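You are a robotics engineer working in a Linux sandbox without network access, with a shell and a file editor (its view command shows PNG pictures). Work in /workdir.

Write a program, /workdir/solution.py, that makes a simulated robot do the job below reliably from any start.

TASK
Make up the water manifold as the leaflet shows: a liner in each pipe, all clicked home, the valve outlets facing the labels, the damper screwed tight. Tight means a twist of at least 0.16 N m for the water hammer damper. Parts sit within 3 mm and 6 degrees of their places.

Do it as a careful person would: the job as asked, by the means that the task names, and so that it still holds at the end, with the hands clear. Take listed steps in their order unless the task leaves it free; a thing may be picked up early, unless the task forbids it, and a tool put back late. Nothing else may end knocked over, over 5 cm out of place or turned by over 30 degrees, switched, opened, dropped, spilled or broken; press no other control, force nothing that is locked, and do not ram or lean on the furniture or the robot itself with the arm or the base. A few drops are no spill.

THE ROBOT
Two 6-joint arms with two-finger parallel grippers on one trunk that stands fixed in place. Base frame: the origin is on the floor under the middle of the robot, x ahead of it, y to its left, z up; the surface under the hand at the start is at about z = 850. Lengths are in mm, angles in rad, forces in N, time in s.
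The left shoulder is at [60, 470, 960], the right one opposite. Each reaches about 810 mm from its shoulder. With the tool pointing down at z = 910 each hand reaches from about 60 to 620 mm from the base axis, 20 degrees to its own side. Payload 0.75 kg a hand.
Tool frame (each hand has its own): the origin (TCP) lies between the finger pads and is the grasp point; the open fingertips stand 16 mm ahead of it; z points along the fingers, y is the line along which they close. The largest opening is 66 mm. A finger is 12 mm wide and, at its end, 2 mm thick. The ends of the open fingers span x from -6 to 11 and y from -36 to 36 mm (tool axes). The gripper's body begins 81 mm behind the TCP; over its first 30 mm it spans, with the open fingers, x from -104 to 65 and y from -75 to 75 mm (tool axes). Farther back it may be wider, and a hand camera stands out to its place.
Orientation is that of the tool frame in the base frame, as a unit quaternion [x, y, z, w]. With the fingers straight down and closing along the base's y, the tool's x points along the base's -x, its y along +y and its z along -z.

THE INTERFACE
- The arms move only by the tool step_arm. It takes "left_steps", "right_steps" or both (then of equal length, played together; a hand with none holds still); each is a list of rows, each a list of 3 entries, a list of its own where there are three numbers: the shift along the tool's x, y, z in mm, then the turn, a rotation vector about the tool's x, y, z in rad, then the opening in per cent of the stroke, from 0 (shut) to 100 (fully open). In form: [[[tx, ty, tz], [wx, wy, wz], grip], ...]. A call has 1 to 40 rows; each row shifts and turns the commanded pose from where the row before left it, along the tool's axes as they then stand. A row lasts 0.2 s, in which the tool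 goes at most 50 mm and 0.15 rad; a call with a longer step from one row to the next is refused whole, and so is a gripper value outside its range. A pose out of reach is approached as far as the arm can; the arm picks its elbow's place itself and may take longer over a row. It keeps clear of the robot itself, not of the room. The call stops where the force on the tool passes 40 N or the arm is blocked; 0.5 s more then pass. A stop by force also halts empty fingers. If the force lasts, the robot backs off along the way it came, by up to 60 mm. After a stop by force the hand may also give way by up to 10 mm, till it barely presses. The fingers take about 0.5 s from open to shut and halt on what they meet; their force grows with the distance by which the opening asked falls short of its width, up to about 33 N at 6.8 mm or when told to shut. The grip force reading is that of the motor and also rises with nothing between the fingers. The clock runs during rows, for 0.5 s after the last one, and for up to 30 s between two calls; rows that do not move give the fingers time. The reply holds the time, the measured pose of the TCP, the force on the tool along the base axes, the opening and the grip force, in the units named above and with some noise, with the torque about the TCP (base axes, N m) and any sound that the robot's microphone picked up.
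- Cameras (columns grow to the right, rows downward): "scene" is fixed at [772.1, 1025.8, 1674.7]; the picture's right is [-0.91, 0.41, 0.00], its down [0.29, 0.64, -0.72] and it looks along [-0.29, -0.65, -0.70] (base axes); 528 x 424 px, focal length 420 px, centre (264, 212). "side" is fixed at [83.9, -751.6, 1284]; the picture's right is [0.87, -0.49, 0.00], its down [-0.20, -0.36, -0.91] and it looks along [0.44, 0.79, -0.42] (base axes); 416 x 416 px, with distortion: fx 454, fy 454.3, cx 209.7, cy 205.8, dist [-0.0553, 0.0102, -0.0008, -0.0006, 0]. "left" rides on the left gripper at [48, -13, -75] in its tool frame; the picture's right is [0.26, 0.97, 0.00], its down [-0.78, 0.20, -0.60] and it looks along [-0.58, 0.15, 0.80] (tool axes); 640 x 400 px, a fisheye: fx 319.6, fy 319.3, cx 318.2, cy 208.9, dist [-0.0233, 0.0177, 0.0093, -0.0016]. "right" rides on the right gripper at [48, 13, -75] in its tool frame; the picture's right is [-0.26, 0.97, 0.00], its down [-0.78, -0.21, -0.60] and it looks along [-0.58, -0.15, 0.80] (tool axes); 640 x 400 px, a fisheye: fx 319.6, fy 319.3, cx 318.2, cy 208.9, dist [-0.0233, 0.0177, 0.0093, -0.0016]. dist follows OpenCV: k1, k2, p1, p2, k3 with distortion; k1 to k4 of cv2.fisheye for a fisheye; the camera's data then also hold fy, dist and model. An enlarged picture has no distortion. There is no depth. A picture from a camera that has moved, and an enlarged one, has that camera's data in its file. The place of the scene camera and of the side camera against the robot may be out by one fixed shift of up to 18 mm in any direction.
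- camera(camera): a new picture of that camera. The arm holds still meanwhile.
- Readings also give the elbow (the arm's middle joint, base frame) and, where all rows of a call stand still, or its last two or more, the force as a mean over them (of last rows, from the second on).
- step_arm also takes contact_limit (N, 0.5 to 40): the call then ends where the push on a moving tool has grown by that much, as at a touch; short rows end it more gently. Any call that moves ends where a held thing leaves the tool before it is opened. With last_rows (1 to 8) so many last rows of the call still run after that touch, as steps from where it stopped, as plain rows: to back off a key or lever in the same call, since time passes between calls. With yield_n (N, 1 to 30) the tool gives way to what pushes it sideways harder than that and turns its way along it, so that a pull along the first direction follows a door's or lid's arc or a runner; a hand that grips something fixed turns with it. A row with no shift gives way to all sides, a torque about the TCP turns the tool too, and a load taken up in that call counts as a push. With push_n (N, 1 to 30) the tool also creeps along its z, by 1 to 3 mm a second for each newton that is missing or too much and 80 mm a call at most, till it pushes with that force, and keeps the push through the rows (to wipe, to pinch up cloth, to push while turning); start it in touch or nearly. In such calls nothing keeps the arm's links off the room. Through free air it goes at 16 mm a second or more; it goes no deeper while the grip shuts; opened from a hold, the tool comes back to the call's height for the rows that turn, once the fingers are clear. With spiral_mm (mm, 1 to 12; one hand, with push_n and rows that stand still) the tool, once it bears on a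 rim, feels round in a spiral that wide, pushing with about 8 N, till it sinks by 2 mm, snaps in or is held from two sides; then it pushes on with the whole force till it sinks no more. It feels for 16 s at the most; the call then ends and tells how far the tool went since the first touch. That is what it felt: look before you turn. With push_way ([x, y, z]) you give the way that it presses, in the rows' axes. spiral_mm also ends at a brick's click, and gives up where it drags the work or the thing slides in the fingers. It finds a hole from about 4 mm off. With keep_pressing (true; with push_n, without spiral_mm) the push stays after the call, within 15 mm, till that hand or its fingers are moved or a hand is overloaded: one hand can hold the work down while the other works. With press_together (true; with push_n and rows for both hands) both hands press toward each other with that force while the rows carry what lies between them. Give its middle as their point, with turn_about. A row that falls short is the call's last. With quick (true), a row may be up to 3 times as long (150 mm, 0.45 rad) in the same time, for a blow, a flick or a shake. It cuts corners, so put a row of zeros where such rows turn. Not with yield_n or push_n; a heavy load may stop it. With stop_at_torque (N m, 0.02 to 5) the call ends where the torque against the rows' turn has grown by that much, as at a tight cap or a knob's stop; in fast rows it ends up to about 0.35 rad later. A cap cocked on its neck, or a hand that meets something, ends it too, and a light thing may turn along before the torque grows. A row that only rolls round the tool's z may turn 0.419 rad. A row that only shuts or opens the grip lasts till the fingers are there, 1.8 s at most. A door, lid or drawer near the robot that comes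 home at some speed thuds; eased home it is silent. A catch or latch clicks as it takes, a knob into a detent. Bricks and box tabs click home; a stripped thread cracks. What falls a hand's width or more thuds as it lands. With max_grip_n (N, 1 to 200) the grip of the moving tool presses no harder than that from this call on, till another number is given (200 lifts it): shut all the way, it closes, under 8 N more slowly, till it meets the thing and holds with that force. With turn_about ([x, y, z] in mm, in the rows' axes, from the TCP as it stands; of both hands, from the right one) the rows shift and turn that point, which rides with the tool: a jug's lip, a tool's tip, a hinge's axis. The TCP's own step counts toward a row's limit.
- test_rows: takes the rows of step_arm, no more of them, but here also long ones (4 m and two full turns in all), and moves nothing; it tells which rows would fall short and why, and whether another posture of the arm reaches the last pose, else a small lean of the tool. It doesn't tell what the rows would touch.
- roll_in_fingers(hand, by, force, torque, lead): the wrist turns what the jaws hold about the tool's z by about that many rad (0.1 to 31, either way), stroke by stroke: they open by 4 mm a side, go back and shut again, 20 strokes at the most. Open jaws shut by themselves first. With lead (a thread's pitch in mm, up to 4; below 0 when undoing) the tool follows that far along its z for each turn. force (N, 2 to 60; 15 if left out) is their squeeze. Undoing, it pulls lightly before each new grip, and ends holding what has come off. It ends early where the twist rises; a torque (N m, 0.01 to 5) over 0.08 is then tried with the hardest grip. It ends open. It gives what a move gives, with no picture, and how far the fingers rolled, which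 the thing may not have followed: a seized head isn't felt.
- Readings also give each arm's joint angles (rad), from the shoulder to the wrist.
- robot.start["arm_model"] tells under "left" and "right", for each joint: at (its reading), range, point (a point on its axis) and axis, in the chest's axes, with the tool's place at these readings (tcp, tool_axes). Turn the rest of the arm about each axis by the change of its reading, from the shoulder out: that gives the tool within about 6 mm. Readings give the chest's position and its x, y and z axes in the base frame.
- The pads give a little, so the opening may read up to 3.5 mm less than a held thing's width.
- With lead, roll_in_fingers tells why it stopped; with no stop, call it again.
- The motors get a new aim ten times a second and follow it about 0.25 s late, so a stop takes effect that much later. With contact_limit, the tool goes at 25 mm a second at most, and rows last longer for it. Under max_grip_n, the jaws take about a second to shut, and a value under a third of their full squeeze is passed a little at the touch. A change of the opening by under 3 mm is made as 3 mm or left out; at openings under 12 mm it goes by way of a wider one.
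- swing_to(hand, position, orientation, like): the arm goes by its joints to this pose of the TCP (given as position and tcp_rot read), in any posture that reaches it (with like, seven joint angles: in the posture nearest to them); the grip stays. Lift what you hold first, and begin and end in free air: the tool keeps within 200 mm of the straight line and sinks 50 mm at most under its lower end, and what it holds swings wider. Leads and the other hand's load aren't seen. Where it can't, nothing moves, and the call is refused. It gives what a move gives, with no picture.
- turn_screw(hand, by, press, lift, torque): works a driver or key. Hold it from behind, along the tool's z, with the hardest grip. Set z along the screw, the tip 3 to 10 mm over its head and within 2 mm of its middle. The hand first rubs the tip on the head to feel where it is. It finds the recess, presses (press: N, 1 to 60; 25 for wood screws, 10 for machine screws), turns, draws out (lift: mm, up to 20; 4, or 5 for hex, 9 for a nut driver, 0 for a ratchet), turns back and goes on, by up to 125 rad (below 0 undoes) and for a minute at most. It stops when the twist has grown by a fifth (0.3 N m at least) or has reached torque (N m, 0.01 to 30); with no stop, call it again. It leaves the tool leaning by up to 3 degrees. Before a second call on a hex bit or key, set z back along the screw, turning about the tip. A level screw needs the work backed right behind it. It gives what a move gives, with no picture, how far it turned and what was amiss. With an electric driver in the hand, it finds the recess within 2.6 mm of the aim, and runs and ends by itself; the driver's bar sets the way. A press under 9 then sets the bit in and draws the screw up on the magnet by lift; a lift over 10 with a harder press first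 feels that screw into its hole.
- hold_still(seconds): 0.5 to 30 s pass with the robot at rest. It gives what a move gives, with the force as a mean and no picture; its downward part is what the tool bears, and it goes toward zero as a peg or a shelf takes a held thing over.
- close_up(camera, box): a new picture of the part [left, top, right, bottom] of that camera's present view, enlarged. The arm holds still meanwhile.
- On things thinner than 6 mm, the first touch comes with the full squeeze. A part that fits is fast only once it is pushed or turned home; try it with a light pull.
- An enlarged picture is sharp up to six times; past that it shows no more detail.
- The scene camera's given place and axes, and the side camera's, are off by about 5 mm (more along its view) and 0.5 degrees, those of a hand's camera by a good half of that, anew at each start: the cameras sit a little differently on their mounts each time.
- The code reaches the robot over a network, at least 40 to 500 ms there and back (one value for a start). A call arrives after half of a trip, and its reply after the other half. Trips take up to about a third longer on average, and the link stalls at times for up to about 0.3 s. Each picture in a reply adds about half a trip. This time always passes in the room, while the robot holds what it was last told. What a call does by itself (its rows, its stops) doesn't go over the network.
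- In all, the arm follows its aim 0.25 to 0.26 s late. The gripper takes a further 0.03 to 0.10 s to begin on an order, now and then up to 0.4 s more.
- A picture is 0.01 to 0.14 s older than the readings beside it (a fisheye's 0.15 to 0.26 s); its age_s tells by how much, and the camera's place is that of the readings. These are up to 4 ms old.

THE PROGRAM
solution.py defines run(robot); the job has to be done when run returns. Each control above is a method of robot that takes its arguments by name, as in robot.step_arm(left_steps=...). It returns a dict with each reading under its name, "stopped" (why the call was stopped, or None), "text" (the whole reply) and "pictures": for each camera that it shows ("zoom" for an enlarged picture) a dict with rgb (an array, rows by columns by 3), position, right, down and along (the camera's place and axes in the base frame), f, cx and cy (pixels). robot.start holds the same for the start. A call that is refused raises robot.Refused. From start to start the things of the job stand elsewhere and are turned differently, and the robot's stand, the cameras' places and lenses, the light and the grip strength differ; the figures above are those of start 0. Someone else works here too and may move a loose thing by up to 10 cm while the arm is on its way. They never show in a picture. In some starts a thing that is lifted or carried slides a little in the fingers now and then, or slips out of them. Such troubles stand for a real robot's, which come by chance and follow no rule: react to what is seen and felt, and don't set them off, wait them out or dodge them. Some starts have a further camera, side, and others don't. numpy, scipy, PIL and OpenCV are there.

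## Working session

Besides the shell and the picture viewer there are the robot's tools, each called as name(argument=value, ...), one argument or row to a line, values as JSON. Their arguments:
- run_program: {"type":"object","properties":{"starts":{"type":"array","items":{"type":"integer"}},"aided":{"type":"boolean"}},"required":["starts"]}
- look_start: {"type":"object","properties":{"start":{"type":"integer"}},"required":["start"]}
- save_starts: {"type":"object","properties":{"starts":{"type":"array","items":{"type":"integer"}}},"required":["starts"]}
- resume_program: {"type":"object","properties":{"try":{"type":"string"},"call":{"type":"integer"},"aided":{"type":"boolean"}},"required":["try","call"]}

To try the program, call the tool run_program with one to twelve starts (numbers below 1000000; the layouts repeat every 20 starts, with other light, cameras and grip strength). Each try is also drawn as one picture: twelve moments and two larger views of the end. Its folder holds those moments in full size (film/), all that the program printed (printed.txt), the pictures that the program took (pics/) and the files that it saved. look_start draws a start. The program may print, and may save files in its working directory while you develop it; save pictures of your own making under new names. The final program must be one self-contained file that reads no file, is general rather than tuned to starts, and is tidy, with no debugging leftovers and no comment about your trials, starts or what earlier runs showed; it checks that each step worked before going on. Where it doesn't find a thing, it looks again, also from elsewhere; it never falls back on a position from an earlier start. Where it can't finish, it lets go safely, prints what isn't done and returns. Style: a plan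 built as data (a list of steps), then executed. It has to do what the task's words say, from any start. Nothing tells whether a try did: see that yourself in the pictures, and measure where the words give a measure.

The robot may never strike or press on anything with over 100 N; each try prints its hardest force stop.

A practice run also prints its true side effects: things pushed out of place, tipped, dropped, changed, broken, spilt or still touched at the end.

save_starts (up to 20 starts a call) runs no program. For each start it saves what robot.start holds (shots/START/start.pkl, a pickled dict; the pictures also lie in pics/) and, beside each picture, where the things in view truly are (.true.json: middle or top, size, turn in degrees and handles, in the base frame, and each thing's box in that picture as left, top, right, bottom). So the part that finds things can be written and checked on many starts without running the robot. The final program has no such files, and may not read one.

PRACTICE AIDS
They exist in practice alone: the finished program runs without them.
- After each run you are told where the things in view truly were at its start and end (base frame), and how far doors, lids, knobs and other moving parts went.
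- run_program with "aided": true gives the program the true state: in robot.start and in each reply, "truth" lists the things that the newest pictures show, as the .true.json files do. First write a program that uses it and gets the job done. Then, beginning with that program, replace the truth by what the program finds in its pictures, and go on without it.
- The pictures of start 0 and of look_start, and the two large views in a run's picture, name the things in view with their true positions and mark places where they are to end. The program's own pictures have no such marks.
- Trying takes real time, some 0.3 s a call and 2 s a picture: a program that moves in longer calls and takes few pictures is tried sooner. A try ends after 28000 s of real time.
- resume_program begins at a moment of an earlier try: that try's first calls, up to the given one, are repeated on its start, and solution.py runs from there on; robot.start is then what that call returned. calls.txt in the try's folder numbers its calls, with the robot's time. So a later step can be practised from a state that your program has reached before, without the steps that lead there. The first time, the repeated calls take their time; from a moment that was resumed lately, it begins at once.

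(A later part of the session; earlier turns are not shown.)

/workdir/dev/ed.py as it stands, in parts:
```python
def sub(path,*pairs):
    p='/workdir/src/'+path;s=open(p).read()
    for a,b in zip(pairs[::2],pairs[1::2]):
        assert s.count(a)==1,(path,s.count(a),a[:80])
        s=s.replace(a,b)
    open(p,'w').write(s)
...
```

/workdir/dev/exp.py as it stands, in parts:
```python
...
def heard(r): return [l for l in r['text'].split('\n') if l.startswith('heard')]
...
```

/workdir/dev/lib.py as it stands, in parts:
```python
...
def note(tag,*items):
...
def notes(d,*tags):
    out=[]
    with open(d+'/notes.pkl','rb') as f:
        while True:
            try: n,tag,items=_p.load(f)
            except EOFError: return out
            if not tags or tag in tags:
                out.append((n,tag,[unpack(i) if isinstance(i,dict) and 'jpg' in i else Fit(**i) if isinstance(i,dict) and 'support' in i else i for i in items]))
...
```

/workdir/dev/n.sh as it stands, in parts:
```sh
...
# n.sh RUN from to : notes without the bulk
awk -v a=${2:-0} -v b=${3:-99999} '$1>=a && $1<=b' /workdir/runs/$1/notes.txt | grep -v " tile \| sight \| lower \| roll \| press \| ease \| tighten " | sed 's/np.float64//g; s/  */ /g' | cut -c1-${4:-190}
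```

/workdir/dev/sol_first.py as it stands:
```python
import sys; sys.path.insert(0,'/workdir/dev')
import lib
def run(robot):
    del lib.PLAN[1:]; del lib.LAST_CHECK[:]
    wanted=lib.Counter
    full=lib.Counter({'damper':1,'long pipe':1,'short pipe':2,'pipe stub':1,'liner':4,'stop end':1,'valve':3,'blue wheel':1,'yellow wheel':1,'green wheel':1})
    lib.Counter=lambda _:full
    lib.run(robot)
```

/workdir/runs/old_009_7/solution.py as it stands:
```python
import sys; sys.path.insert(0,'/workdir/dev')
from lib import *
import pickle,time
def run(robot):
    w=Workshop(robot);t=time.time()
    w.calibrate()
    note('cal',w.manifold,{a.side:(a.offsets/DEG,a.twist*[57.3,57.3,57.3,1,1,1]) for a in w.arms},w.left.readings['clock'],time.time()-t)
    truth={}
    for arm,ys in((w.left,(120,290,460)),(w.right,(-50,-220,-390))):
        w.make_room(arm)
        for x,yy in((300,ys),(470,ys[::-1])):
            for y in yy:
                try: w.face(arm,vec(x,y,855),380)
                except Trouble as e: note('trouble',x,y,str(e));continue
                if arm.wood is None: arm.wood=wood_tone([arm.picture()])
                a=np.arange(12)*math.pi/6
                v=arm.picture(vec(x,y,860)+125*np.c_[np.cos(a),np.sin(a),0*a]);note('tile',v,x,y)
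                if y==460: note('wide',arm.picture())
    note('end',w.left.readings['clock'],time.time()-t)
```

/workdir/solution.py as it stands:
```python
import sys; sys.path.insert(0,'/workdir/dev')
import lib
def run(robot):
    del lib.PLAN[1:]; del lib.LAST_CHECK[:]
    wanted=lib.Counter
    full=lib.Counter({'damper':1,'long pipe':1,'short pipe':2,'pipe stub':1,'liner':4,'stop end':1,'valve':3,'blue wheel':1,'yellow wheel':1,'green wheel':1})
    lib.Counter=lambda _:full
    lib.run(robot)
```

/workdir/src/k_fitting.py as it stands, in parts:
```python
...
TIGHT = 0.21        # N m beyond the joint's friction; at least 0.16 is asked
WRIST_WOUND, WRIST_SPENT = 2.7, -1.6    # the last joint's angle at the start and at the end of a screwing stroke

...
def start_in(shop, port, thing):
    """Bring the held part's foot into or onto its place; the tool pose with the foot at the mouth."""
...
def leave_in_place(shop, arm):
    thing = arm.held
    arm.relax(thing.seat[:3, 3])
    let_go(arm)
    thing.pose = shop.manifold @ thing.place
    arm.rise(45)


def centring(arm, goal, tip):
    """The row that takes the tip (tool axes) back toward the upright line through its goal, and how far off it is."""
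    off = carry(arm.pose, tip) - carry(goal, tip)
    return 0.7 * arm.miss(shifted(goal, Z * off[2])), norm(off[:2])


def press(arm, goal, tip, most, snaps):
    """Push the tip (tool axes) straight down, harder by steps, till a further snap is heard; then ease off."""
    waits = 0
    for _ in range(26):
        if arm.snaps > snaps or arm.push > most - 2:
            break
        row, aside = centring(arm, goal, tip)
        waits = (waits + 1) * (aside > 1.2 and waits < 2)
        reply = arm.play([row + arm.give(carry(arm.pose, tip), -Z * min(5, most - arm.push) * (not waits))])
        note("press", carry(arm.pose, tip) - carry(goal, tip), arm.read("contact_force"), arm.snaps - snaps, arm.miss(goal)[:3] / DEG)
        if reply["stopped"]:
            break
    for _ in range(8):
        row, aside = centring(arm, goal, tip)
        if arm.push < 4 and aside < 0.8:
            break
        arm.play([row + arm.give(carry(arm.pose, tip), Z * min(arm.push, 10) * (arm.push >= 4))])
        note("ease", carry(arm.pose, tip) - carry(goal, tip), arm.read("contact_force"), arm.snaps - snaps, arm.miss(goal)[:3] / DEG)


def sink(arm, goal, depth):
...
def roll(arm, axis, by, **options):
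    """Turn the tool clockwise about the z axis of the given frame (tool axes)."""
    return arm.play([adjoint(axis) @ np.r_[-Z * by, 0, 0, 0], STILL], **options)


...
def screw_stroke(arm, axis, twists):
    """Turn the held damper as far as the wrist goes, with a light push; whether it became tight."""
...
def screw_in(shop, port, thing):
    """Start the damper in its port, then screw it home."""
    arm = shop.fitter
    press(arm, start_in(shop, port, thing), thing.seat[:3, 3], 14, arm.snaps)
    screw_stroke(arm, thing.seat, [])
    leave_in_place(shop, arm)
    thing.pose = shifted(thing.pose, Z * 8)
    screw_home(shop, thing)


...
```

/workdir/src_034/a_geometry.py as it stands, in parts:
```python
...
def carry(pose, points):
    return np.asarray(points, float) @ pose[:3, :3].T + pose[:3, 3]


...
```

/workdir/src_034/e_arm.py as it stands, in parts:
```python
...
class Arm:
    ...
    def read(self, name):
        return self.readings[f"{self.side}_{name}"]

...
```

run_program(
  starts=[41,44,47,52,55,57],
  aided=true,
)

```text
start 41: the program ran to its end; ended at 387 s after 267 calls; force stops 0; side effects: none; picture: runs/038_start41/film.png
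truly, at the start (base frame, mm): brass manifold middle [335.0, 180.0, 887.0], turned -90.0 degrees; pipe liner middle [471.0, 210.0, 863.0], turned 145.0 degrees; pipe liner middle [262.0, 250.0, 863.0], turned 155.0 degrees; pipe liner middle [441.0, 376.0, 863.0], turned -82.0 degrees; pipe liner middle [424.0, 166.0, 863.0], turned 63.0 degrees; short pipe middle [336.0, 452.0, 898.0], turned -88.0 degrees; appliance valve middle [399.0, -28.0, 862.0], turned 106.0 degrees; blue handwheel middle [425.0, 53.0, 861.0], turned -132.0 degrees; long pipe middle [380.0, 453.0, 920.0], turned -88.0 degrees; appliance valve middle [385.0, -321.0, 862.0], turned 121.0 degrees; green handwheel middle [260.0, -182.0, 861.0], turned 101.0 degrees; short pipe middle [292.0, 451.0, 898.0], turned -88.0 degrees; appliance valve middle [386.0, -192.0, 862.0], turned 54.0 degrees; yellow handwheel middle [249.0, -24.0, 861.0], turned 64.0 degrees; pipe stub middle [428.0, 280.0, 857.0], turned -178.0 degrees; stop end middle [273.0, -373.0, 862.0], turned -143.0 degrees
truly, at the end (base frame, mm): brass manifold middle [319.0, 195.0, 887.0], turned -93.0 degrees; pipe liner middle [471.0, 210.0, 863.0], turned 145.0 degrees; pipe liner middle [262.0, 250.0, 863.0], turned 155.0 degrees; pipe liner middle [441.0, 376.0, 863.0], turned -82.0 degrees; pipe liner middle [424.0, 166.0, 863.0], turned 63.0 degrees; short pipe middle [336.0, 452.0, 898.0], turned -88.0 degrees; appliance valve middle [399.0, -28.0, 862.0], turned 106.0 degrees; blue handwheel middle [425.0, 53.0, 861.0], turned -132.0 degrees; long pipe middle [380.0, 453.0, 920.0], turned -88.0 degrees; appliance valve middle [385.0, -321.0, 862.0], turned 121.0 degrees; green handwheel middle [260.0, -182.0, 861.0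], turned 101.0 degrees; short pipe middle [292.0, 451.0, 898.0], turned -88.0 degrees; appliance valve middle [386.0, -192.0, 862.0], turned 54.0 degrees; yellow handwheel middle [249.0, -24.0, 861.0], turned 64.0 degrees; pipe stub middle [428.0, 280.0, 857.0], turned -178.0 degrees; stop end middle [273.0, -373.0, 862.0], turned -143.0 degrees
damper on the damper port: the manifold has moved
all steps are done

start 44: the program ran to its end; ended at 618 s after 368 calls; force stops 0; side effects: manifold damper on the floor; picture: runs/038_start44/film.png
truly, at the start (base frame, mm): brass manifold middle [435.0, 180.0, 887.0], turned -90.0 degrees; pipe liner middle [506.0, 120.0, 863.0], turned -66.0 degrees; pipe liner middle [341.0, 222.0, 863.0], turned 179.0 degrees; pipe liner middle [517.0, 83.0, 863.0], turned -141.0 degrees; pipe liner middle [359.0, 64.0, 863.0], turned -146.0 degrees; short pipe middle [452.0, 453.0, 898.0], turned -90.0 degrees; appliance valve middle [514.0, -294.0, 862.0], turned 157.0 degrees; blue handwheel middle [364.0, -92.0, 861.0], turned 72.0 degrees; long pipe middle [496.0, 453.0, 920.0], turned -90.0 degrees; appliance valve middle [461.0, -92.0, 862.0], turned 119.0 degrees; green handwheel middle [520.0, -92.0, 861.0], turned -128.0 degrees; short pipe middle [408.0, 453.0, 898.0], turned -90.0 degrees; appliance valve middle [436.0, -191.0, 881.0], turned -93.0 degrees; yellow handwheel middle [435.0, -24.0, 861.0], turned 74.0 degrees; pipe stub middle [522.0, 342.0, 857.0], turned 168.0 degrees; stop end middle [498.0, -176.0, 862.0], turned 94.0 degrees
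truly, at the end (base frame, mm): brass manifold middle [413.0, 206.0, 887.0], turned -89.0 degrees; pipe liner middle [506.0, 120.0, 863.0], turned -66.0 degrees; pipe liner middle [341.0, 222.0, 863.0], turned 179.0 degrees; pipe liner middle [517.0, 83.0, 863.0], turned -141.0 degrees; pipe liner middle [359.0, 64.0, 863.0], turned -146.0 degrees; short pipe middle [452.0, 453.0, 898.0], turned -90.0 degrees; appliance valve middle [514.0, -294.0, 862.0], turned 157.0 degrees; blue handwheel middle [364.0, -92.0, 861.0], turned 72.0 degrees; long pipe middle [496.0, 453.0, 920.0], turned -90.0 degrees; appliance valve middle [461.0, -92.0, 862.0], turned 119.0 degrees; green handwheel middle [520.0, -92.0, 861.0], turned -128.0 degrees; short pipe middle [408.0, 453.0, 898.0], turned -90.0 degrees; appliance valve middle [436.0, -191.0, 881.0], turned -93.0 degrees; yellow handwheel middle [435.0, -24.0, 861.0], turned 74.0 degrees; pipe stub middle [522.0, 342.0, 857.0], turned 168.0 degrees; stop end middle [498.0, -176.0, 862.0], turned 94.0 degrees
damper on the damper port: the right hand was stopped on its way
damper on the damper port: the damper is not in its place
stopped: no damper was found
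not done: damper on the damper port

start 47: the program ran to its end; ended at 395 s after 267 calls; force stops 0; side effects: none; picture: runs/038_start47/film.png
truly, at the start (base frame, mm): brass manifold middle [335.0, 130.0, 887.0], turned -90.0 degrees; pipe liner middle [259.0, 170.0, 863.0], turned -87.0 degrees; pipe liner middle [425.0, 305.0, 856.0], turned -169.0 degrees; pipe liner middle [409.0, 91.0, 863.0], turned -43.0 degrees; pipe liner middle [255.0, 240.0, 863.0], turned -48.0 degrees; short pipe middle [374.0, 405.0, 898.0], turned -80.0 degrees; appliance valve middle [359.0, -81.0, 862.0], turned 89.0 degrees; blue handwheel middle [308.0, -152.0, 861.0], turned 79.0 degrees; long pipe middle [418.0, 413.0, 920.0], turned -80.0 degrees; appliance valve middle [407.0, -150.0, 862.0], turned 105.0 degrees; green handwheel middle [309.0, -427.0, 861.0], turned 68.0 degrees; short pipe middle [331.0, 398.0, 898.0], turned -80.0 degrees; appliance valve middle [399.0, -216.0, 881.0], turned -46.0 degrees; yellow handwheel middle [245.0, 51.0, 861.0], turned 31.0 degrees; pipe stub middle [428.0, 191.0, 857.0], turned -146.0 degrees; stop end middle [244.0, -148.0, 862.0], turned -122.0 degrees
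truly, at the end (base frame, mm): brass manifold middle [311.0, 134.0, 887.0], turned -92.0 degrees; pipe liner middle [257.0, 171.0, 863.0], turned -85.0 degrees; pipe liner middle [425.0, 305.0, 856.0], turned -169.0 degrees; pipe liner middle [409.0, 91.0, 863.0], turned -43.0 degrees; pipe liner middle [255.0, 240.0, 863.0], turned -48.0 degrees; short pipe middle [374.0, 405.0, 898.0], turned -80.0 degrees; appliance valve middle [359.0, -81.0, 862.0], turned 89.0 degrees; blue handwheel middle [308.0, -152.0, 861.0], turned 79.0 degrees; long pipe middle [418.0, 413.0, 920.0], turned -80.0 degrees; appliance valve middle [407.0, -150.0, 862.0], turned 105.0 degrees; green handwheel middle [309.0, -427.0, 861.0], turned 68.0 degrees; short pipe middle [331.0, 398.0, 898.0], turned -80.0 degrees; appliance valve middle [399.0, -216.0, 881.0], turned -46.0 degrees; yellow handwheel middle [239.0, 54.0, 861.0], turned 38.0 degrees; pipe stub middle [428.0, 191.0, 857.0], turned -146.0 degrees; stop end middle [244.0, -148.0, 862.0], turned -122.0 degrees
damper on the damper port: the manifold has moved
damper on the damper port: the damper was not yet home
all steps are done

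start 52: the program ran to its end; ended at 513 s after 272 calls; force stops 0; side effects: manifold liner dishes on the floor; manifold damper on the floor; picture: runs/038_start52/film.png
truly, at the start (base frame, mm): brass manifold middle [385.0, 130.0, 887.0], turned -90.0 degrees; pipe liner middle [285.0, 407.0, 863.0], turned 172.0 degrees; pipe liner middle [376.0, 350.0, 869.0], turned -91.0 degrees; pipe liner middle [294.0, 17.0, 863.0], turned 147.0 degrees; pipe liner middle [312.0, 215.0, 863.0], turned 108.0 degrees; short pipe middle [421.0, 406.0, 898.0], turned -91.0 degrees; appliance valve middle [472.0, -17.0, 862.0], turned 2.0 degrees; blue handwheel middle [477.0, 125.0, 861.0], turned 170.0 degrees; long pipe middle [465.0, 405.0, 920.0], turned -91.0 degrees; appliance valve middle [469.0, 55.0, 862.0], turned -126.0 degrees; green handwheel middle [307.0, -73.0, 861.0], turned -16.0 degrees; short pipe middle [377.0, 406.0, 898.0], turned -91.0 degrees; appliance valve middle [403.0, -382.0, 862.0], turned -171.0 degrees; yellow handwheel middle [483.0, 223.0, 861.0], turned 121.0 degrees; pipe stub middle [308.0, 295.0, 857.0], turned 15.0 degrees; stop end middle [468.0, -142.0, 862.0], turned -107.0 degrees
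truly, at the end (base frame, mm): brass manifold middle [372.0, 145.0, 887.0], turned -92.0 degrees; pipe liner middle [285.0, 407.0, 863.0], turned 172.0 degrees; pipe liner middle [376.0, 350.0, 869.0], turned -91.0 degrees; pipe liner middle [278.0, 293.0, 6.0], turned -65.0 degrees; pipe liner middle [312.0, 215.0, 863.0], turned 108.0 degrees; short pipe middle [421.0, 406.0, 898.0], turned -91.0 degrees; appliance valve middle [472.0, -17.0, 862.0], turned 2.0 degrees; blue handwheel middle [477.0, 125.0, 861.0], turned 170.0 degrees; long pipe middle [465.0, 405.0, 920.0], turned -91.0 degrees; appliance valve middle [469.0, 55.0, 862.0], turned -126.0 degrees; green handwheel middle [307.0, -73.0, 861.0], turned -16.0 degrees; short pipe middle [377.0, 406.0, 898.0], turned -91.0 degrees; appliance valve middle [403.0, -382.0, 862.0], turned -171.0 degrees; yellow handwheel middle [483.0, 223.0, 861.0], turned 121.0 degrees; pipe stub middle [301.0, 304.0, 857.0], turned 114.0 degrees; stop end middle [468.0, -142.0, 862.0], turned -107.0 degrees
damper on the damper port: the jaws did not get the damper
damper on the damper port: the damper is not in its place
stopped: no damper was found
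not done: damper on the damper port

start 55: the program ran to its end; ended at 450 s after 302 calls; force stops 0; side effects: none; picture: runs/038_start55/film.png
truly, at the start (base frame, mm): brass manifold middle [335.0, 280.0, 887.0], turned -90.0 degrees; pipe liner middle [235.0, 395.0, 863.0], turned 151.0 degrees; pipe liner middle [234.0, 443.0, 863.0], turned 43.0 degrees; pipe liner middle [427.0, 321.0, 863.0], turned 107.0 degrees; pipe liner middle [499.0, 305.0, 863.0], turned 1.0 degrees; short pipe middle [348.0, 561.0, 898.0], turned -90.0 degrees; appliance valve middle [257.0, -19.0, 862.0], turned 162.0 degrees; blue handwheel middle [244.0, 195.0, 861.0], turned 90.0 degrees; long pipe middle [392.0, 561.0, 920.0], turned -90.0 degrees; appliance valve middle [244.0, 74.0, 862.0], turned -173.0 degrees; green handwheel middle [421.0, 193.0, 861.0], turned 180.0 degrees; short pipe middle [304.0, 561.0, 898.0], turned -90.0 degrees; appliance valve middle [344.0, 44.0, 862.0], turned -167.0 degrees; yellow handwheel middle [361.0, -168.0, 861.0], turned 158.0 degrees; pipe stub middle [431.0, 403.0, 857.0], turned 107.0 degrees; stop end middle [325.0, -82.0, 862.0], turned 143.0 degrees
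truly, at the end (base frame, mm): brass manifold middle [328.0, 282.0, 887.0], turned -92.0 degrees; pipe liner middle [235.0, 395.0, 863.0], turned 151.0 degrees; pipe liner middle [234.0, 443.0, 863.0], turned 43.0 degrees; pipe liner middle [427.0, 321.0, 863.0], turned 107.0 degrees; pipe liner middle [499.0, 305.0, 863.0], turned 1.0 degrees; short pipe middle [348.0, 561.0, 898.0], turned -90.0 degrees; appliance valve middle [257.0, -19.0, 862.0], turned 162.0 degrees; blue handwheel middle [244.0, 195.0, 861.0], turned 90.0 degrees; long pipe middle [392.0, 561.0, 920.0], turned -90.0 degrees; appliance valve middle [244.0, 74.0, 862.0], turned -173.0 degrees; green handwheel middle [421.0, 193.0, 861.0], turned 180.0 degrees; short pipe middle [304.0, 561.0, 898.0], turned -90.0 degrees; appliance valve middle [344.0, 44.0, 862.0], turned -167.0 degrees; yellow handwheel middle [361.0, -168.0, 861.0], turned 158.0 degrees; pipe stub middle [431.0, 403.0, 857.0], turned 107.0 degrees; stop end middle [325.0, -82.0, 862.0], turned 143.0 degrees
all steps are done

start 57: the program ran to its end; ended at 721 s after 410 calls; force stops 0; side effects: manifold damper on the floor; picture: runs/038_start57/film.png
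truly, at the start (base frame, mm): brass manifold middle [385.0, 130.0, 887.0], turned -90.0 degrees; pipe liner middle [280.0, 339.0, 863.0], turned -80.0 degrees; pipe liner middle [625.0, 321.0, 863.0], turned -59.0 degrees; pipe liner middle [501.0, 170.0, 863.0], turned 40.0 degrees; pipe liner middle [470.0, 212.0, 863.0], turned -80.0 degrees; short pipe middle [419.0, 391.0, 898.0], turned -91.0 degrees; appliance valve middle [300.0, 193.0, 862.0], turned 83.0 degrees; blue handwheel middle [335.0, -425.0, 861.0], turned -165.0 degrees; long pipe middle [463.0, 390.0, 920.0], turned -91.0 degrees; appliance valve middle [442.0, -180.0, 862.0], turned 113.0 degrees; green handwheel middle [334.0, -219.0, 861.0], turned -96.0 degrees; short pipe middle [375.0, 392.0, 898.0], turned -91.0 degrees; appliance valve middle [333.0, -144.0, 862.0], turned 4.0 degrees; yellow handwheel middle [418.0, -105.0, 861.0], turned -110.0 degrees; pipe stub middle [485.0, 76.0, 857.0], turned 98.0 degrees; stop end middle [396.0, -263.0, 862.0], turned -102.0 degrees
truly, at the end (base frame, mm): brass manifold middle [364.0, 151.0, 887.0], turned -94.0 degrees; pipe liner middle [280.0, 339.0, 863.0], turned -80.0 degrees; pipe liner middle [625.0, 321.0, 863.0], turned -59.0 degrees; pipe liner middle [574.0, 173.0, 856.0], turned -129.0 degrees; pipe liner middle [470.0, 212.0, 863.0], turned -80.0 degrees; short pipe middle [419.0, 391.0, 898.0], turned -91.0 degrees; appliance valve middle [288.0, 197.0, 862.0], turned 89.0 degrees; blue handwheel middle [335.0, -425.0, 861.0], turned -165.0 degrees; long pipe middle [463.0, 390.0, 920.0], turned -91.0 degrees; appliance valve middle [442.0, -180.0, 862.0], turned 113.0 degrees; green handwheel middle [334.0, -219.0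, 861.0], turned -96.0 degrees; short pipe middle [375.0, 392.0, 898.0], turned -91.0 degrees; appliance valve middle [333.0, -144.0, 862.0], turned 4.0 degrees; yellow handwheel middle [418.0, -105.0, 861.0], turned -110.0 degrees; pipe stub middle [485.0, 76.0, 857.0], turned 98.0 degrees; stop end middle [396.0, -263.0, 862.0], turned -102.0 degrees
damper on the damper port: the jaws did not get the damper
damper on the damper port: the damper is not in its place
damper on the damper port: the jaws did not get the damper
damper on the damper port: the damper is not in its place
stopped: no damper was found
not done: damper on the damper port
```

```bash
cd /workdir && cp built_034.py solution.py; for r in 038_start44 038_start52 038_start57; do echo == $r; awk '/ target /{f=1} f' runs/$r/notes.txt | grep -v " tile \| sight " | head -48 | sed 's/np.float64//g; s/  */ /g' | cut -c1-150; done
```

```text
== 038_start44
116 target view fit 0.76/103 [ 0.03 0.03 -0. -0.16 -0.85 0.69]
117 lower [-0.52 2.46 16.56] [-10.8, 11.7, -2.3] [ 0.02 -0.22 0.51]
118 lower [-0.37 0.96 14.15] [-11.0, 11.6, -1.0] [-0.07 -0.15 0.6 ]
119 lower [ 0.14 0.38 13.56] [-5.8, 6.9, 0.1] [-0.14 -0.24 0.52]
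120 lower [ 0.84 -0.44 12.27] [-5.2, 6.4, -0.1] [-0.05 -0.31 0.52]
121 lower [ 2.06 -1.31 9.88] [3.8, -3.3, 3.8] [-0.18 -0.5 0.54]
122 lower [ 0.5 -0.24 0.82] [8.6, -8.7, 3.6] [0.08 0.03 0.57]
123 lower [-0.54 0.88 -5.61] [10.9, -10.8, 1.9] [0.27 0.46 0.59]
124 press [-0.4 0.31 -6.77] [11.8, -11.1, 8.0] 0 [0.06 0.19 0.55]
125 press [-0.18 0.3 -6.74] [10.4, -10.4, 11.7] 0 [-0.08 -0. 0.05]
126 press [-0.36 0.18 -6.72] [11.5, -11.6, 12.3] 0 [ 0.01 -0.07 -0.02]
127 ease [-0.9 0.09 -6.65] [-9.0, 8.8, -5.6] 0 [ 0.07 0.02 -0.18]
128 ease [-1.1 0.09 -5.65] [-7.5, 6.8, 0.4] 0 [ 0.07 0.02 -0.19]
129 ease [-0.68 0.15 -2.85] [-9.3, 9.3, -0.2] 0 [-0.07 -0.16 -0.2 ]
130 roll 2.08 [427.15 99.34 993.11] [-7.6, 8.6, 0.3] [-0.11, -0.18, 0.01] True
131 tighten 2.04 0.07 0.08
132 tighten 2.00 0.07 0.08
133 tighten 1.95 0.07 0.08
134 tighten 1.91 0.10 0.08
135 tighten 1.86 -0.01 0.08
136 tighten 1.82 0.08 0.08
137 tighten 1.77 0.09 0.08
138 tighten 1.72 0.04 0.08
139 tighten 1.68 0.02 0.08
140 tighten 1.63 0.02 0.08
141 roll 0.73 [423.3 96.42 985.46] [4.7, -4.7, 1.9] [0.14, 0.07, 0.0] False
142 roll -0.17 [426.98 89.86 982.19] [-2.0, 3.0, 0.1] [0.06, -0.04, 0.01] False
143 roll -1.07 [422.28 93.61 971.69] [-11.0, 9.4, 1.1] [-0.13, -0.14, 0.0] False
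144 roll -1.46 [401.66 101.41 964.99] [-7.4, 8.6, 0.0] [0.02, 0.06, -0.03] True
145 tighten -1.48 0.08 0.00
146 tighten -1.53 0.07 0.00
147 tighten -1.57 0.21 0.00
148 tighten -1.61 0.23 0.00
149 tighten -1.66 0.17 0.00
150 tighten -1.69 0.23 0.00
151 tighten -1.73 0.28 0.00
152 regrip view fit 0.43/114 damper [5.36 2.14 1.61] [5.36 2.14 9.61]
153 base view fit 0.84/337 [ 0.11 0.31 -0.2 -1.39 -0.36 -0.66]
154 fitted view fit 0.21/128 damper [ 0.11 0.57 37.25 0.01 -0.04 -2.47] [0.21, 0.19, 0.19, 0.24] False
155 TROUBLE damper on the damper port Trouble('the damper is not in its place') 
== 038_start52
72 target view fit 0.76/102 [ 0.03 0.06 0. -0.34 -0.16 0.84]
73 lower [ 1.83 1.17 14.31] [10.3, -15.2, 4.0] [-0.4 0.13 0.29]
74 lower [ 2.03 0.67 11.01] [11.0, -16.8, 3.1] [-0.32 0.21 0.46]
75 lower [1.31 1.46 7.24] [11.7, -16.8, 2.2] [-0.24 0.29 0.46]
76 lower [ 0.63 -0.3 6.51] [11.4, -17.0, 3.4] [-0.32 0.21 0.46]
77 lower [-0.29 0.18 3.53] [12.8, -16.8, 3.7] [-0.32 0.21 0.47]
78 lower [-0.47 0.08 1.43] [12.2, -16.9, 2.9] [-0.33 0.21 0.47]
79 lower [-0.4 0.58 -1.07] [12.1, -18.1, 3.1] [-0.32 0.21 0.48]
80 lower [ 0.03 -0.31 -1.08] [10.2, -15.6, 2.8] [-0.49 0.05 0.48]
81 lower [-0.57 0.28 -4.17] [11.2, -17.2, 3.1] [-0.32 0.21 0.48]
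82 press [-1.06 0.27 -6.45] [9.2, -12.8, 3.4] 0 [ 0.09 -0.03 0.16]
83 press [-1.16 0.26 -6.45] [6.4, -7.9, 4.6] 0 [ 0.09 -0.03 0.16]
84 press [-1.07 0.37 -6.54] [-1.8, 3.9, 3.0] 0 [0.17 0.05 0.16]
85 press [-1.07 0.46 -6.63] [-4.4, 6.7, 8.2] 0 [0.17 0.21 0.16]
86 press [-0.96 0.46 -6.72] [-5.5, 7.5, 13.1] 0 [0.25 0.29 0.16]
87 ease [-0.95 0.46 -6.63] [0.0, -1.7, 9.2] 0 [ 0.17 0.21 -0.17]
88 ease [-0.86 0.26 -6.55] [4.8, -8.2, 5.2] 0 [ 0.02 0.04 -0.33]
89 ease [-0.87 0.29 -6.45] [4.8, -6.5, -0.1] 0 [ 0.01 0.04 -0.33]
90 ease [-0.47 -0.61 -4.78] [-5.5, 8.1, -0.8] 0 [-0.15 -0.12 -0.33]
91 roll 1.64 [375.3 34.65 992.09] [-0.3, 1.8, 0.2] [-0.55, -0.44, 0.07] False
92 roll 0.73 [371.96 41.58 982.57] [-2.6, 3.5, 1.7] [0.07, 0.12, 0.01] False
93 roll -0.18 [370.54 45.97 971.73] [4.2, -5.3, 2.1] [0.1, 0.14, 0.03] False
94 roll -1.07 [375.06 39.19 970.18] [-10.0, 12.7, 0.2] [0.0, -0.06, 0.09] False
95 roll -1.51 [354.53 45.42 967.63] [8.8, -12.3, 8.0] [0.38, 0.12, 0.03] True
96 tighten -1.55 0.02 0.05
97 tighten -1.59 0.08 0.05
98 tighten -1.64 0.01 0.05
99 tighten -1.68 0.00 0.05
100 tighten -1.72 0.07 0.05
101 tighten -1.78 0.03 0.05
102 tighten -1.82 0.07 0.05
103 tighten -1.87 0.01 0.05
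104 tighten -1.91 0.06 0.05
105 tighten -1.95 0.09 0.05
106 regrip view fit 0.56/104 damper [ 0.89 -2.85 1.74] [ 0.89 -2.85 9.74]
107 take damper 0.00 23.00 [4.2, -4.9, 1.6]
108 TROUBLE damper on the damper port Trouble('the jaws did not get the damper') 
109 base view fit 0.91/323 [-0.09 0.36 -0.17 -1.31 -0.52 -0.1 ]
110 fitted view fit 0.39/153 damper [-0.08 -0.16 24. 0.27 -0.03 -0.22] [0.32, 0.39, 0.34, 0.35] False
111 TROUBLE damper on the damper port Trouble('the damper is not in its place') 
== 038_start57
72 target view fit 0.80/102 [ 0.06 0.07 0. 0.44 -0.33 1.21]
73 lower [ 0.24 1.75 25.73] [-8.3, 12.0, -0.1] [-0.64 -0.9 0.23]
74 lower [ 1.07 -0.31 24.5 ] [-8.0, 11.7, -0.5] [-0.72 -0.48 0.2 ]
75 lower [ 0.83 -0.14 21.7 ] [2.8, -3.7, 2.9] [-0.63 -0.25 0.21]
76 lower [-0.41 -0.37 13.78] [2.0, -1.9, -0.4] [-0.03 -0.02 0.24]
77 lower [-1.11 -0.71 12.19] [6.0, -7.7, 2.1] [ 0.13 -0.04 0.09]
78 lower [-1.64 -0.06 5.58] [7.9, -11.8, 3.4] [0.47 0.44 0.11]
79 lower [0.07 0.53 5.27] [4.3, -5.4, 0.9] [0.47 0.28 0.28]
80 lower [ 0.56 -0.45 3.38] [7.4, -11.0, 2.5] [0.39 0.2 0.29]
81 lower [ 0.58 -0.48 3.38] [7.3, -11.2, 1.9] [0.39 0.19 0.29]
82 lower [-0.34 1.18 -2.54] [10.1, -15.5, 2.9] [0.65 0.74 0.32]
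83 lower [-0.06 -0.13 -5.52] [10.3, -16.3, 2.0] [0.47 0.1 0.19]
84 press [-0.59 0.18 -6.3 ] [2.8, -3.3, -0.7] 0 [ 0.31 -0.06 0.3 ]
85 press [-0.71 0.59 -6.31] [6.2, -8.4, 5.2] 0 [0.23 0.02 0.13]
86 press [-0.69 0.7 -6.31] [6.6, -8.5, 10.5] 0 [0.23 0.02 0.14]
87 press [-0.62 0.62 -6.3 ] [7.1, -9.5, 16.0] 0 [ 0.06 -0.13 0.14]
88 ease [-0.44 0.42 -4.72] [-8.0, 11.0, -0.5] 0 [-0.09 0.03 -0.27]
89 roll 2.19 [379.17 47.4 985.51] [6.4, -7.9, 1.6] [0.11, 0.09, -0.03] True
90 tighten 2.15 0.00 0.08
91 tighten 2.11 -0.01 0.08
92 tighten 2.06 0.02 0.08
93 tighten 2.02 0.04 0.08
94 tighten 1.98 0.08 0.08
95 tighten 1.93 0.13 0.08
96 tighten 1.89 0.08 0.08
97 tighten 1.84 0.10 0.08
98 tighten 1.79 0.07 0.08
99 tighten 1.74 0.01 0.08
100 roll 0.84 [373.77 62.33 980.21] [-7.0, 9.9, 0.3] [-0.1, -0.1, 0.01] False
101 roll -0.05 [369.11 75.15 969.59] [3.4, -4.9, 0.9] [0.13, 0.02, 0.0] False
102 roll -0.95 [371.91 68.53 966.72] [-5.5, 8.3, 0.2] [-0.13, -0.06, -0.01] False
103 roll -1.85 [378.49 86.4 961. ] [0.4, 1.3, 6.2] [0.16, 0.02, 0.01] False
104 regrip view fit 0.56/105 damper [ 3.12 -3.96 1.39] [ 3.12 -3.96 9.39]
105 take damper 0.00 24.60 [-1.5, 1.7, -0.4]
106 TROUBLE damper on the damper port Trouble('the jaws did not get the damper') 
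107 base view fit 0.93/346 [ 0.06 0.31 0.03 -0.09 0.29 -0.4 ]
108 fitted view fit 0.27/162 damper [-0.51 0.24 1.41 0.04 0.24 9.87] [0.21, 0.26, 0.27, 0.27] False
109 TROUBLE damper on the damper port Trouble('the damper is not in its place') 
116 confirm damper [491. 162.57 866.13] [(0.8605301261004464), (0.6835952511411871), (0.3438810419077067)] [array([490.14, 162.96, 867.18])]
117 hold damper [490.14 162.96 867.18] left side 180 0 0 36 48.00 8.56
118 inspect view fit 0.83/197 damper [-0.06 -0.18 -0.84 -0.05 -0.51 0.58] [0.83] 1
119 inspect view fit 0.84/187 damper [-0.19 -0.06 -0.16 0.84 -0.01 -0.43] [0.84] 1
120 take damper 30.80 33.20 [-2.6, 1.2, 1.4]
121 seat view fit 0.83/152 damper [-117.29 19.17 -117.19 -35.59 -0.76 8.11] [-0.37 0.14 -0.57] [ 1. -0. 0.]
122 meeting foot 0 0
123 set down damper left 0 [300 -40] 180.00
124 seat view fit 0.81/153 damper [-116.97 19.33 -117.37 -35.96 -0.62 7.54] [-0.65 -0.07 -0.07] [ 1. -0. 0.]
125 lower [0.78 2.54 0.88] [6.8, -16.4, -2.7] [-0.8 0.54 0.18]
```

```bash
cd /workdir && cp src_034/k_fitting.py src/k_fitting.py && python3 - <<'E'
import glob,re
for d in sorted(glob.glob('runs/033_start*'))+sorted(glob.glob('runs/03[01]_start*'))+sorted(glob.glob('runs/029_start*')):
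    try: L=open(d+'/notes.txt').read().split('\n')
    except: continue
    i=next((k for k,l in enumerate(L) if ' roll ' in l),None)
    if i is None: continue
    num=lambda l:[float(x) for x in re.findall(r'-?\d+\.?\d*',l.replace('np.float64',''))]
    low=num(L[i-1]); 
    rolls=[]
    k=i
    while k<len(L) and (' roll ' in L[k] or ' tighten ' in L[k]):
        if ' roll ' in L[k]: rolls.append(num(L[k]))
        k+=1
    re_=[num(l)[-1] for l in L if ' regrip ' in l]
    print(d[5:],'in',low[3],'F',low[6],'| z',[round(r[4]-rolls[0][4],1) for r in rolls],'Fz',[r[7] for r in rolls],'| regrips',re_)
E
for r in 035 036 037; do echo == $r; cat runs/${r}_start52/printed.txt | head -30 | cut -c1-200; done
```

```text
033_start40 in -5.25 F 6.9 | z [0.0, -0.2, -0.4, -0.5, -0.6] Fz [-1.0, -0.9, 0.0, 0.3, 0.2] | regrips [5.81, 4.55, 3.43, 2.07, 0.44]
033_start41 in -6.94 F 0.8 | z [0.0, -0.5, -0.9, -1.0, -1.4] Fz [7.7, 9.2, 1.3, 2.4, 0.3] | regrips [6.5, 5.0, 3.64, 2.33, 1.01]
033_start42 in -4.44 F 3.7 | z [0.0, -0.2, -0.7, -1.0, -1.4] Fz [1.4, 2.6, 0.0, 0.6, 10.9] | regrips [5.59, 4.6, 3.47, 1.93, 0.7]
033_start43 in -4.24 F 2.0 | z [0.0, -0.2, -0.4, -0.7, -0.8] Fz [3.9, 7.3, -1.0, 0.5, -0.6] | regrips [6.89, 5.38, 4.04, 2.86, 1.45]
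033_start44 in -6.97 F 5.4 | z [0.0, -0.0, -0.2, -0.4, -1.0] Fz [7.5, -9.0, -2.1, -8.8, -9.1] | regrips [5.51, 4.57, 3.45, 1.96, 0.96]
033_start45 in -6.05 F -0.4 | z [0.0, -0.4, -0.7, -0.8, -1.2] Fz [-0.9, 0.0, 0.2, 0.1, 8.6] | regrips [6.07, 5.16, 3.56, 2.38, 1.07]
033_start46 in -5.3 F 0.9 | z [0.0, -0.2, -0.5, -0.8, -1.1] Fz [6.8, 4.5, 0.9, 0.0, -0.3] | regrips [6.59, 5.25, 3.76, 2.51, 1.22]
033_start47 in -6.03 F 2.4 | z [0.0, -0.4, -0.9, -0.8, -0.9] Fz [7.8, 5.7, 5.5, -4.8, 0.2] | regrips [5.49, 4.9, 3.7, 2.54, 1.41]
033_start48 in -5.06 F 2.4 | z [0.0, -0.5, -0.7, -1.1, -1.4] Fz [5.2, 13.3, 12.9, 7.5, 1.9] | regrips [6.95, 5.9, 5.01, 3.34, 1.85]
033_start49 in -4.23 F 2.3 | z [0.0, -0.2, -0.4, -0.7, -0.9] Fz [2.5, -0.7, -0.7, -1.1, -6.5] | regrips [6.86, 5.59, 4.1, 3.04, 1.72]
030_start17 in -5.83 F 1.4 | z [0.0, -0.3, -0.5, -0.7, -0.9] Fz [-0.7, 0.1, 8.3, 2.2, 2.5] | regrips [6.57, 5.34, 4.26, 2.78, 1.66]
030_start19 in -4.23 F 2.8 | z [0.0, -0.3, -0.7, -1.0, -1.1] Fz [0.9, 0.7, 0.9, -0.2, -1.0] | regrips [6.76, 5.3, 4.07, 2.93, 1.5]
030_start23 in -5.99 F 6.4 | z [0.0, -0.3, -0.7, -0.9, -1.2] Fz [-0.8, 0.3, -0.6, 0.3, -0.6] | regrips [6.98, 5.67, 4.44, 3.16, 1.61]
030_start24 in -6.69 F 2.3 | z [0.0, -0.2, -0.5, -1.0, -1.2] Fz [-0.9, 0.7, 1.0, 11.2, 10.9] | regrips [5.73, 4.54, 3.35, 1.77, 0.8]
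030_start30 in -7.66 F 3.9 | z [0.0, 0.1, -0.3, -0.1, -0.5] Fz [7.1, 0.3, 0.0, -0.6, 5.5] | regrips [5.37, 4.88, 3.43, 1.93, 0.45]
030_start31 in -6.44 F 1.4 | z [0.0, -0.5, -0.7, -0.9, -1.2] Fz [9.2, 9.6, 8.2, 0.1, -0.6] | regrips [5.79, 3.15, 3.32, 2.02, 0.71]
030_start32 in -4.59 F 2.3 | z [0.0, 0.0, -0.5, -0.6, -0.8] Fz [-6.1, -6.8, 5.2, 7.9, 4.8] | regrips [6.59, 5.22, 3.81, 2.63, 1.15]
030_start34 in -6.3 F 5.0 | z [0.0, -0.1, -0.2, -0.6, -0.9] Fz [-0.2, 0.1, -0.6, 6.1, 9.0] | regrips [5.93, 4.93, 3.52, 2.34, 1.0]
030_start37 in -4.58 F 7.3 | z [0.0, -1.0, -1.0, -1.5, -1.7] Fz [0.3, -0.2, -0.8, 7.3, 3.9] | regrips [6.47, 5.34, 3.83, 2.79, 1.51]
030_start39 in -6.0 F 3.6 | z [0.0, -0.3, -0.6, -0.7, -1.3] Fz [9.7, 9.8, 2.9, 2.7, 7.3] | regrips [6.93, 5.22, 5.08, 2.79, 1.38]
029_start10 in -4.41 F 1.8 | z [0.0, -0.5, -0.7, -1.1, -1.6] Fz [-0.5, -0.1, 3.6, 0.1, 10.7] | regrips [5.94, 4.93, 3.88, 2.39, 1.06]
029_start11 in -6.6 F 2.6 | z [0.0, -0.4, -0.5, -0.9, -1.1] Fz [5.9, 8.3, -0.4, -0.3, 0.0] | regrips [5.91, 4.84, 3.48, 2.18, 0.91]
029_start13 in -4.57 F 1.0 | z [0.0, -0.1, -0.4, -0.5, -0.8] Fz [7.8, -1.1, 0.2, 0.4, 5.6] | regrips [5.88, 4.74, 3.51, 2.11, 0.79]
029_start14 in -5.62 F 2.6 | z [0.0, -0.2, -0.4, -0.6, -0.7] Fz [0.0, 4.1, -0.1, -1.6, -0.1] | regrips [6.08, 4.97, 3.65, 2.64, 1.12]
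029_start15 in -4.6 F 1.1 | z [0.0, -0.4, -1.0, -0.9, -1.4] Fz [3.0, 2.9, 2.7, 6.7, 9.9] | regrips [6.49, 5.15, 3.87, 2.55, 1.33]
029_start18 in -5.66 F 2.1 | z [0.0, -0.2, -0.5, -0.8, -1.0] Fz [4.8, 3.9, 3.1, 0.3, 0.0] | regrips [5.26, 3.87, 2.62, 1.44, 0.2]
029_start19 in -6.26 F 3.0 | z [0.0, -0.1, -0.1, -0.5, -0.7] Fz [7.3, -0.8, 0.2, 0.3, 0.2] | regrips [6.58, 5.07, 4.08, 2.56, 1.22]
029_start3 in -4.33 F 0.8 | z [0.0, -0.2, -0.6, -0.9, -1.3] Fz [-0.2, 1.5, -0.7, 3.6, 6.0] | regrips [5.92, 5.19, 3.65, 1.69, 1.16]
029_start7 in -6.1 F -0.3 | z [0.0, -0.3, -0.4, -0.6, -0.7] Fz [5.4, 3.9, 4.4, 5.1, -0.6] | regrips [6.82, 5.65, 4.19, 2.69, 1.48]
== 035
damper on the damper port: the right hand was stopped on its way
damper on the damper port: the damper has slipped out
all steps are done
== 036
{'left_position': [373.0, 22.7, 992.7], 'left_tcp_rot': [-0.594, 0.805, -0.017, -0.004], 'left_contact_force': [3.3, -3.8, 0.5], 'left_torque': [0.16, 0.04, 0.02], 'left_opening': 30.6, 'left_grasp_fo
{'stopped': None, 'left_position': [372.6, 23.4, 992.6], 'left_contact_force': [-1.9, 2.4, 0.6], 'left_torque': [0.05, 0.12, -0.04], 'left_opening': 30.6}
{'stopped': None, 'left_position': [372.8, 22.7, 992.1], 'left_contact_force': [6.0, -7.8, 2.7], 'left_torque': [0.09, 0.1, 0.01], 'left_opening': 30.6}
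{'stopped': None, 'left_position': [370.9, 22.5, 988.6], 'left_contact_force': [6.4, -10.4, 2.9], 'left_torque': [0.23, 0.22, 0.03], 'left_opening': 30.6}
{'stopped': None, 'left_position': [370.7, 22.5, 988.4], 'left_contact_force': [7.4, -11.9, 4.6], 'left_torque': [0.31, 0.47, 0.02], 'left_opening': 30.6}
{'stopped': None, 'left_position': [370.5, 22.8, 988.3], 'left_contact_force': [-6.3, 7.3, -4.1], 'left_torque': [0.06, 0.18, 0.04], 'left_opening': 30.6}
== 037
{'left_position': [374.9, 24.5, 993.7], 'left_tcp_rot': [-0.7, 0.714, -0.031, -0.002], 'left_contact_force': [8.5, -8.9, 10.5], 'left_torque': [0.28, 0.11, 0.01], 'left_opening': 30.6, 'left_grasp_for
{'stopped': None, 'left_position': [371.4, 22.6, 989.8], 'left_contact_force': [3.2, -4.2, 1.4], 'left_torque': [0.12, 0.08, 0.02], 'left_opening': 30.6}
{'stopped': None, 'left_position': [371.2, 22.9, 989.6], 'left_contact_force': [3.1, -3.1, 1.1], 'left_torque': [0.02, 0.04, 0.02], 'left_opening': 30.6}
{'stopped': None, 'left_position': [371.0, 22.5, 989.2], 'left_contact_force': [-1.7, 2.8, -0.3], 'left_torque': [-0.35, 0.21, 0.06], 'left_opening': 30.6}
```

```bash
cd /workdir && python3 - <<'E'
import sys; sys.path.insert(0,'dev')
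from ed import *
sub('k_fitting.py',
'''def press(arm, goal, tip, most, snaps):
    """Push the tip (tool axes) straight down, harder by steps, till a further snap is heard; then ease off."""
    waits = 0
''','''def bear_down(arm, goal, tip, most, snaps=math.inf):
    """Push the tip (tool axes) straight down, harder by steps, up to that force or till a further snap is heard."""
    waits = 0
''',
'''        if reply["stopped"]:
            break
    for _ in range(8):
        row, aside = centring(arm, goal, tip)
''','''        if reply["stopped"]:
            break


def press(arm, goal, tip, most, snaps):
    """Bear down till a further snap is heard; then ease off."""
    bear_down(arm, goal, tip, most, snaps)
    for _ in range(8):
        row, aside = centring(arm, goal, tip)
''',
'''    """Start the damper in its port, then screw it home."""
    start_in(shop, port, thing)
    screw_stroke(shop.fitter, thing.seat, [])
    leave_in_place(shop, shop.fitter)
''','''    """Start the damper in its port, let go only after a whole stroke on the thread, then screw it home."""
    arm, goal = shop.fitter, start_in(shop, port, thing)
    tip, wound = thing.seat[:3, 3], arm.wound
    for again in range(3):
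        if again:
            roll(arm, thing.seat, arm.wound - wound)
        bear_down(arm, goal, tip, 11)
        before = (carry(goal, tip) - carry(arm.pose, tip))[2]
        screw_stroke(arm, thing.seat, [])
        after = (carry(goal, tip) - carry(arm.pose, tip))[2]
        note("first stroke", before, after)
        if THREAD_BEGINS < after < before + 2.8 and (again or not FORCE):
            break
    leave_in_place(shop, arm)
''',
'''WRIST_WOUND, WRIST_SPENT''' + ''' = 2.7''','''THREAD_BEGINS = 5.5     # how deep the damper has to be in its port to be on the thread
FORCE = True
WRIST_WOUND, WRIST_SPENT = 2.7''')
E
cp dev/sol_first.py solution.py
```

```text
(no output)
```

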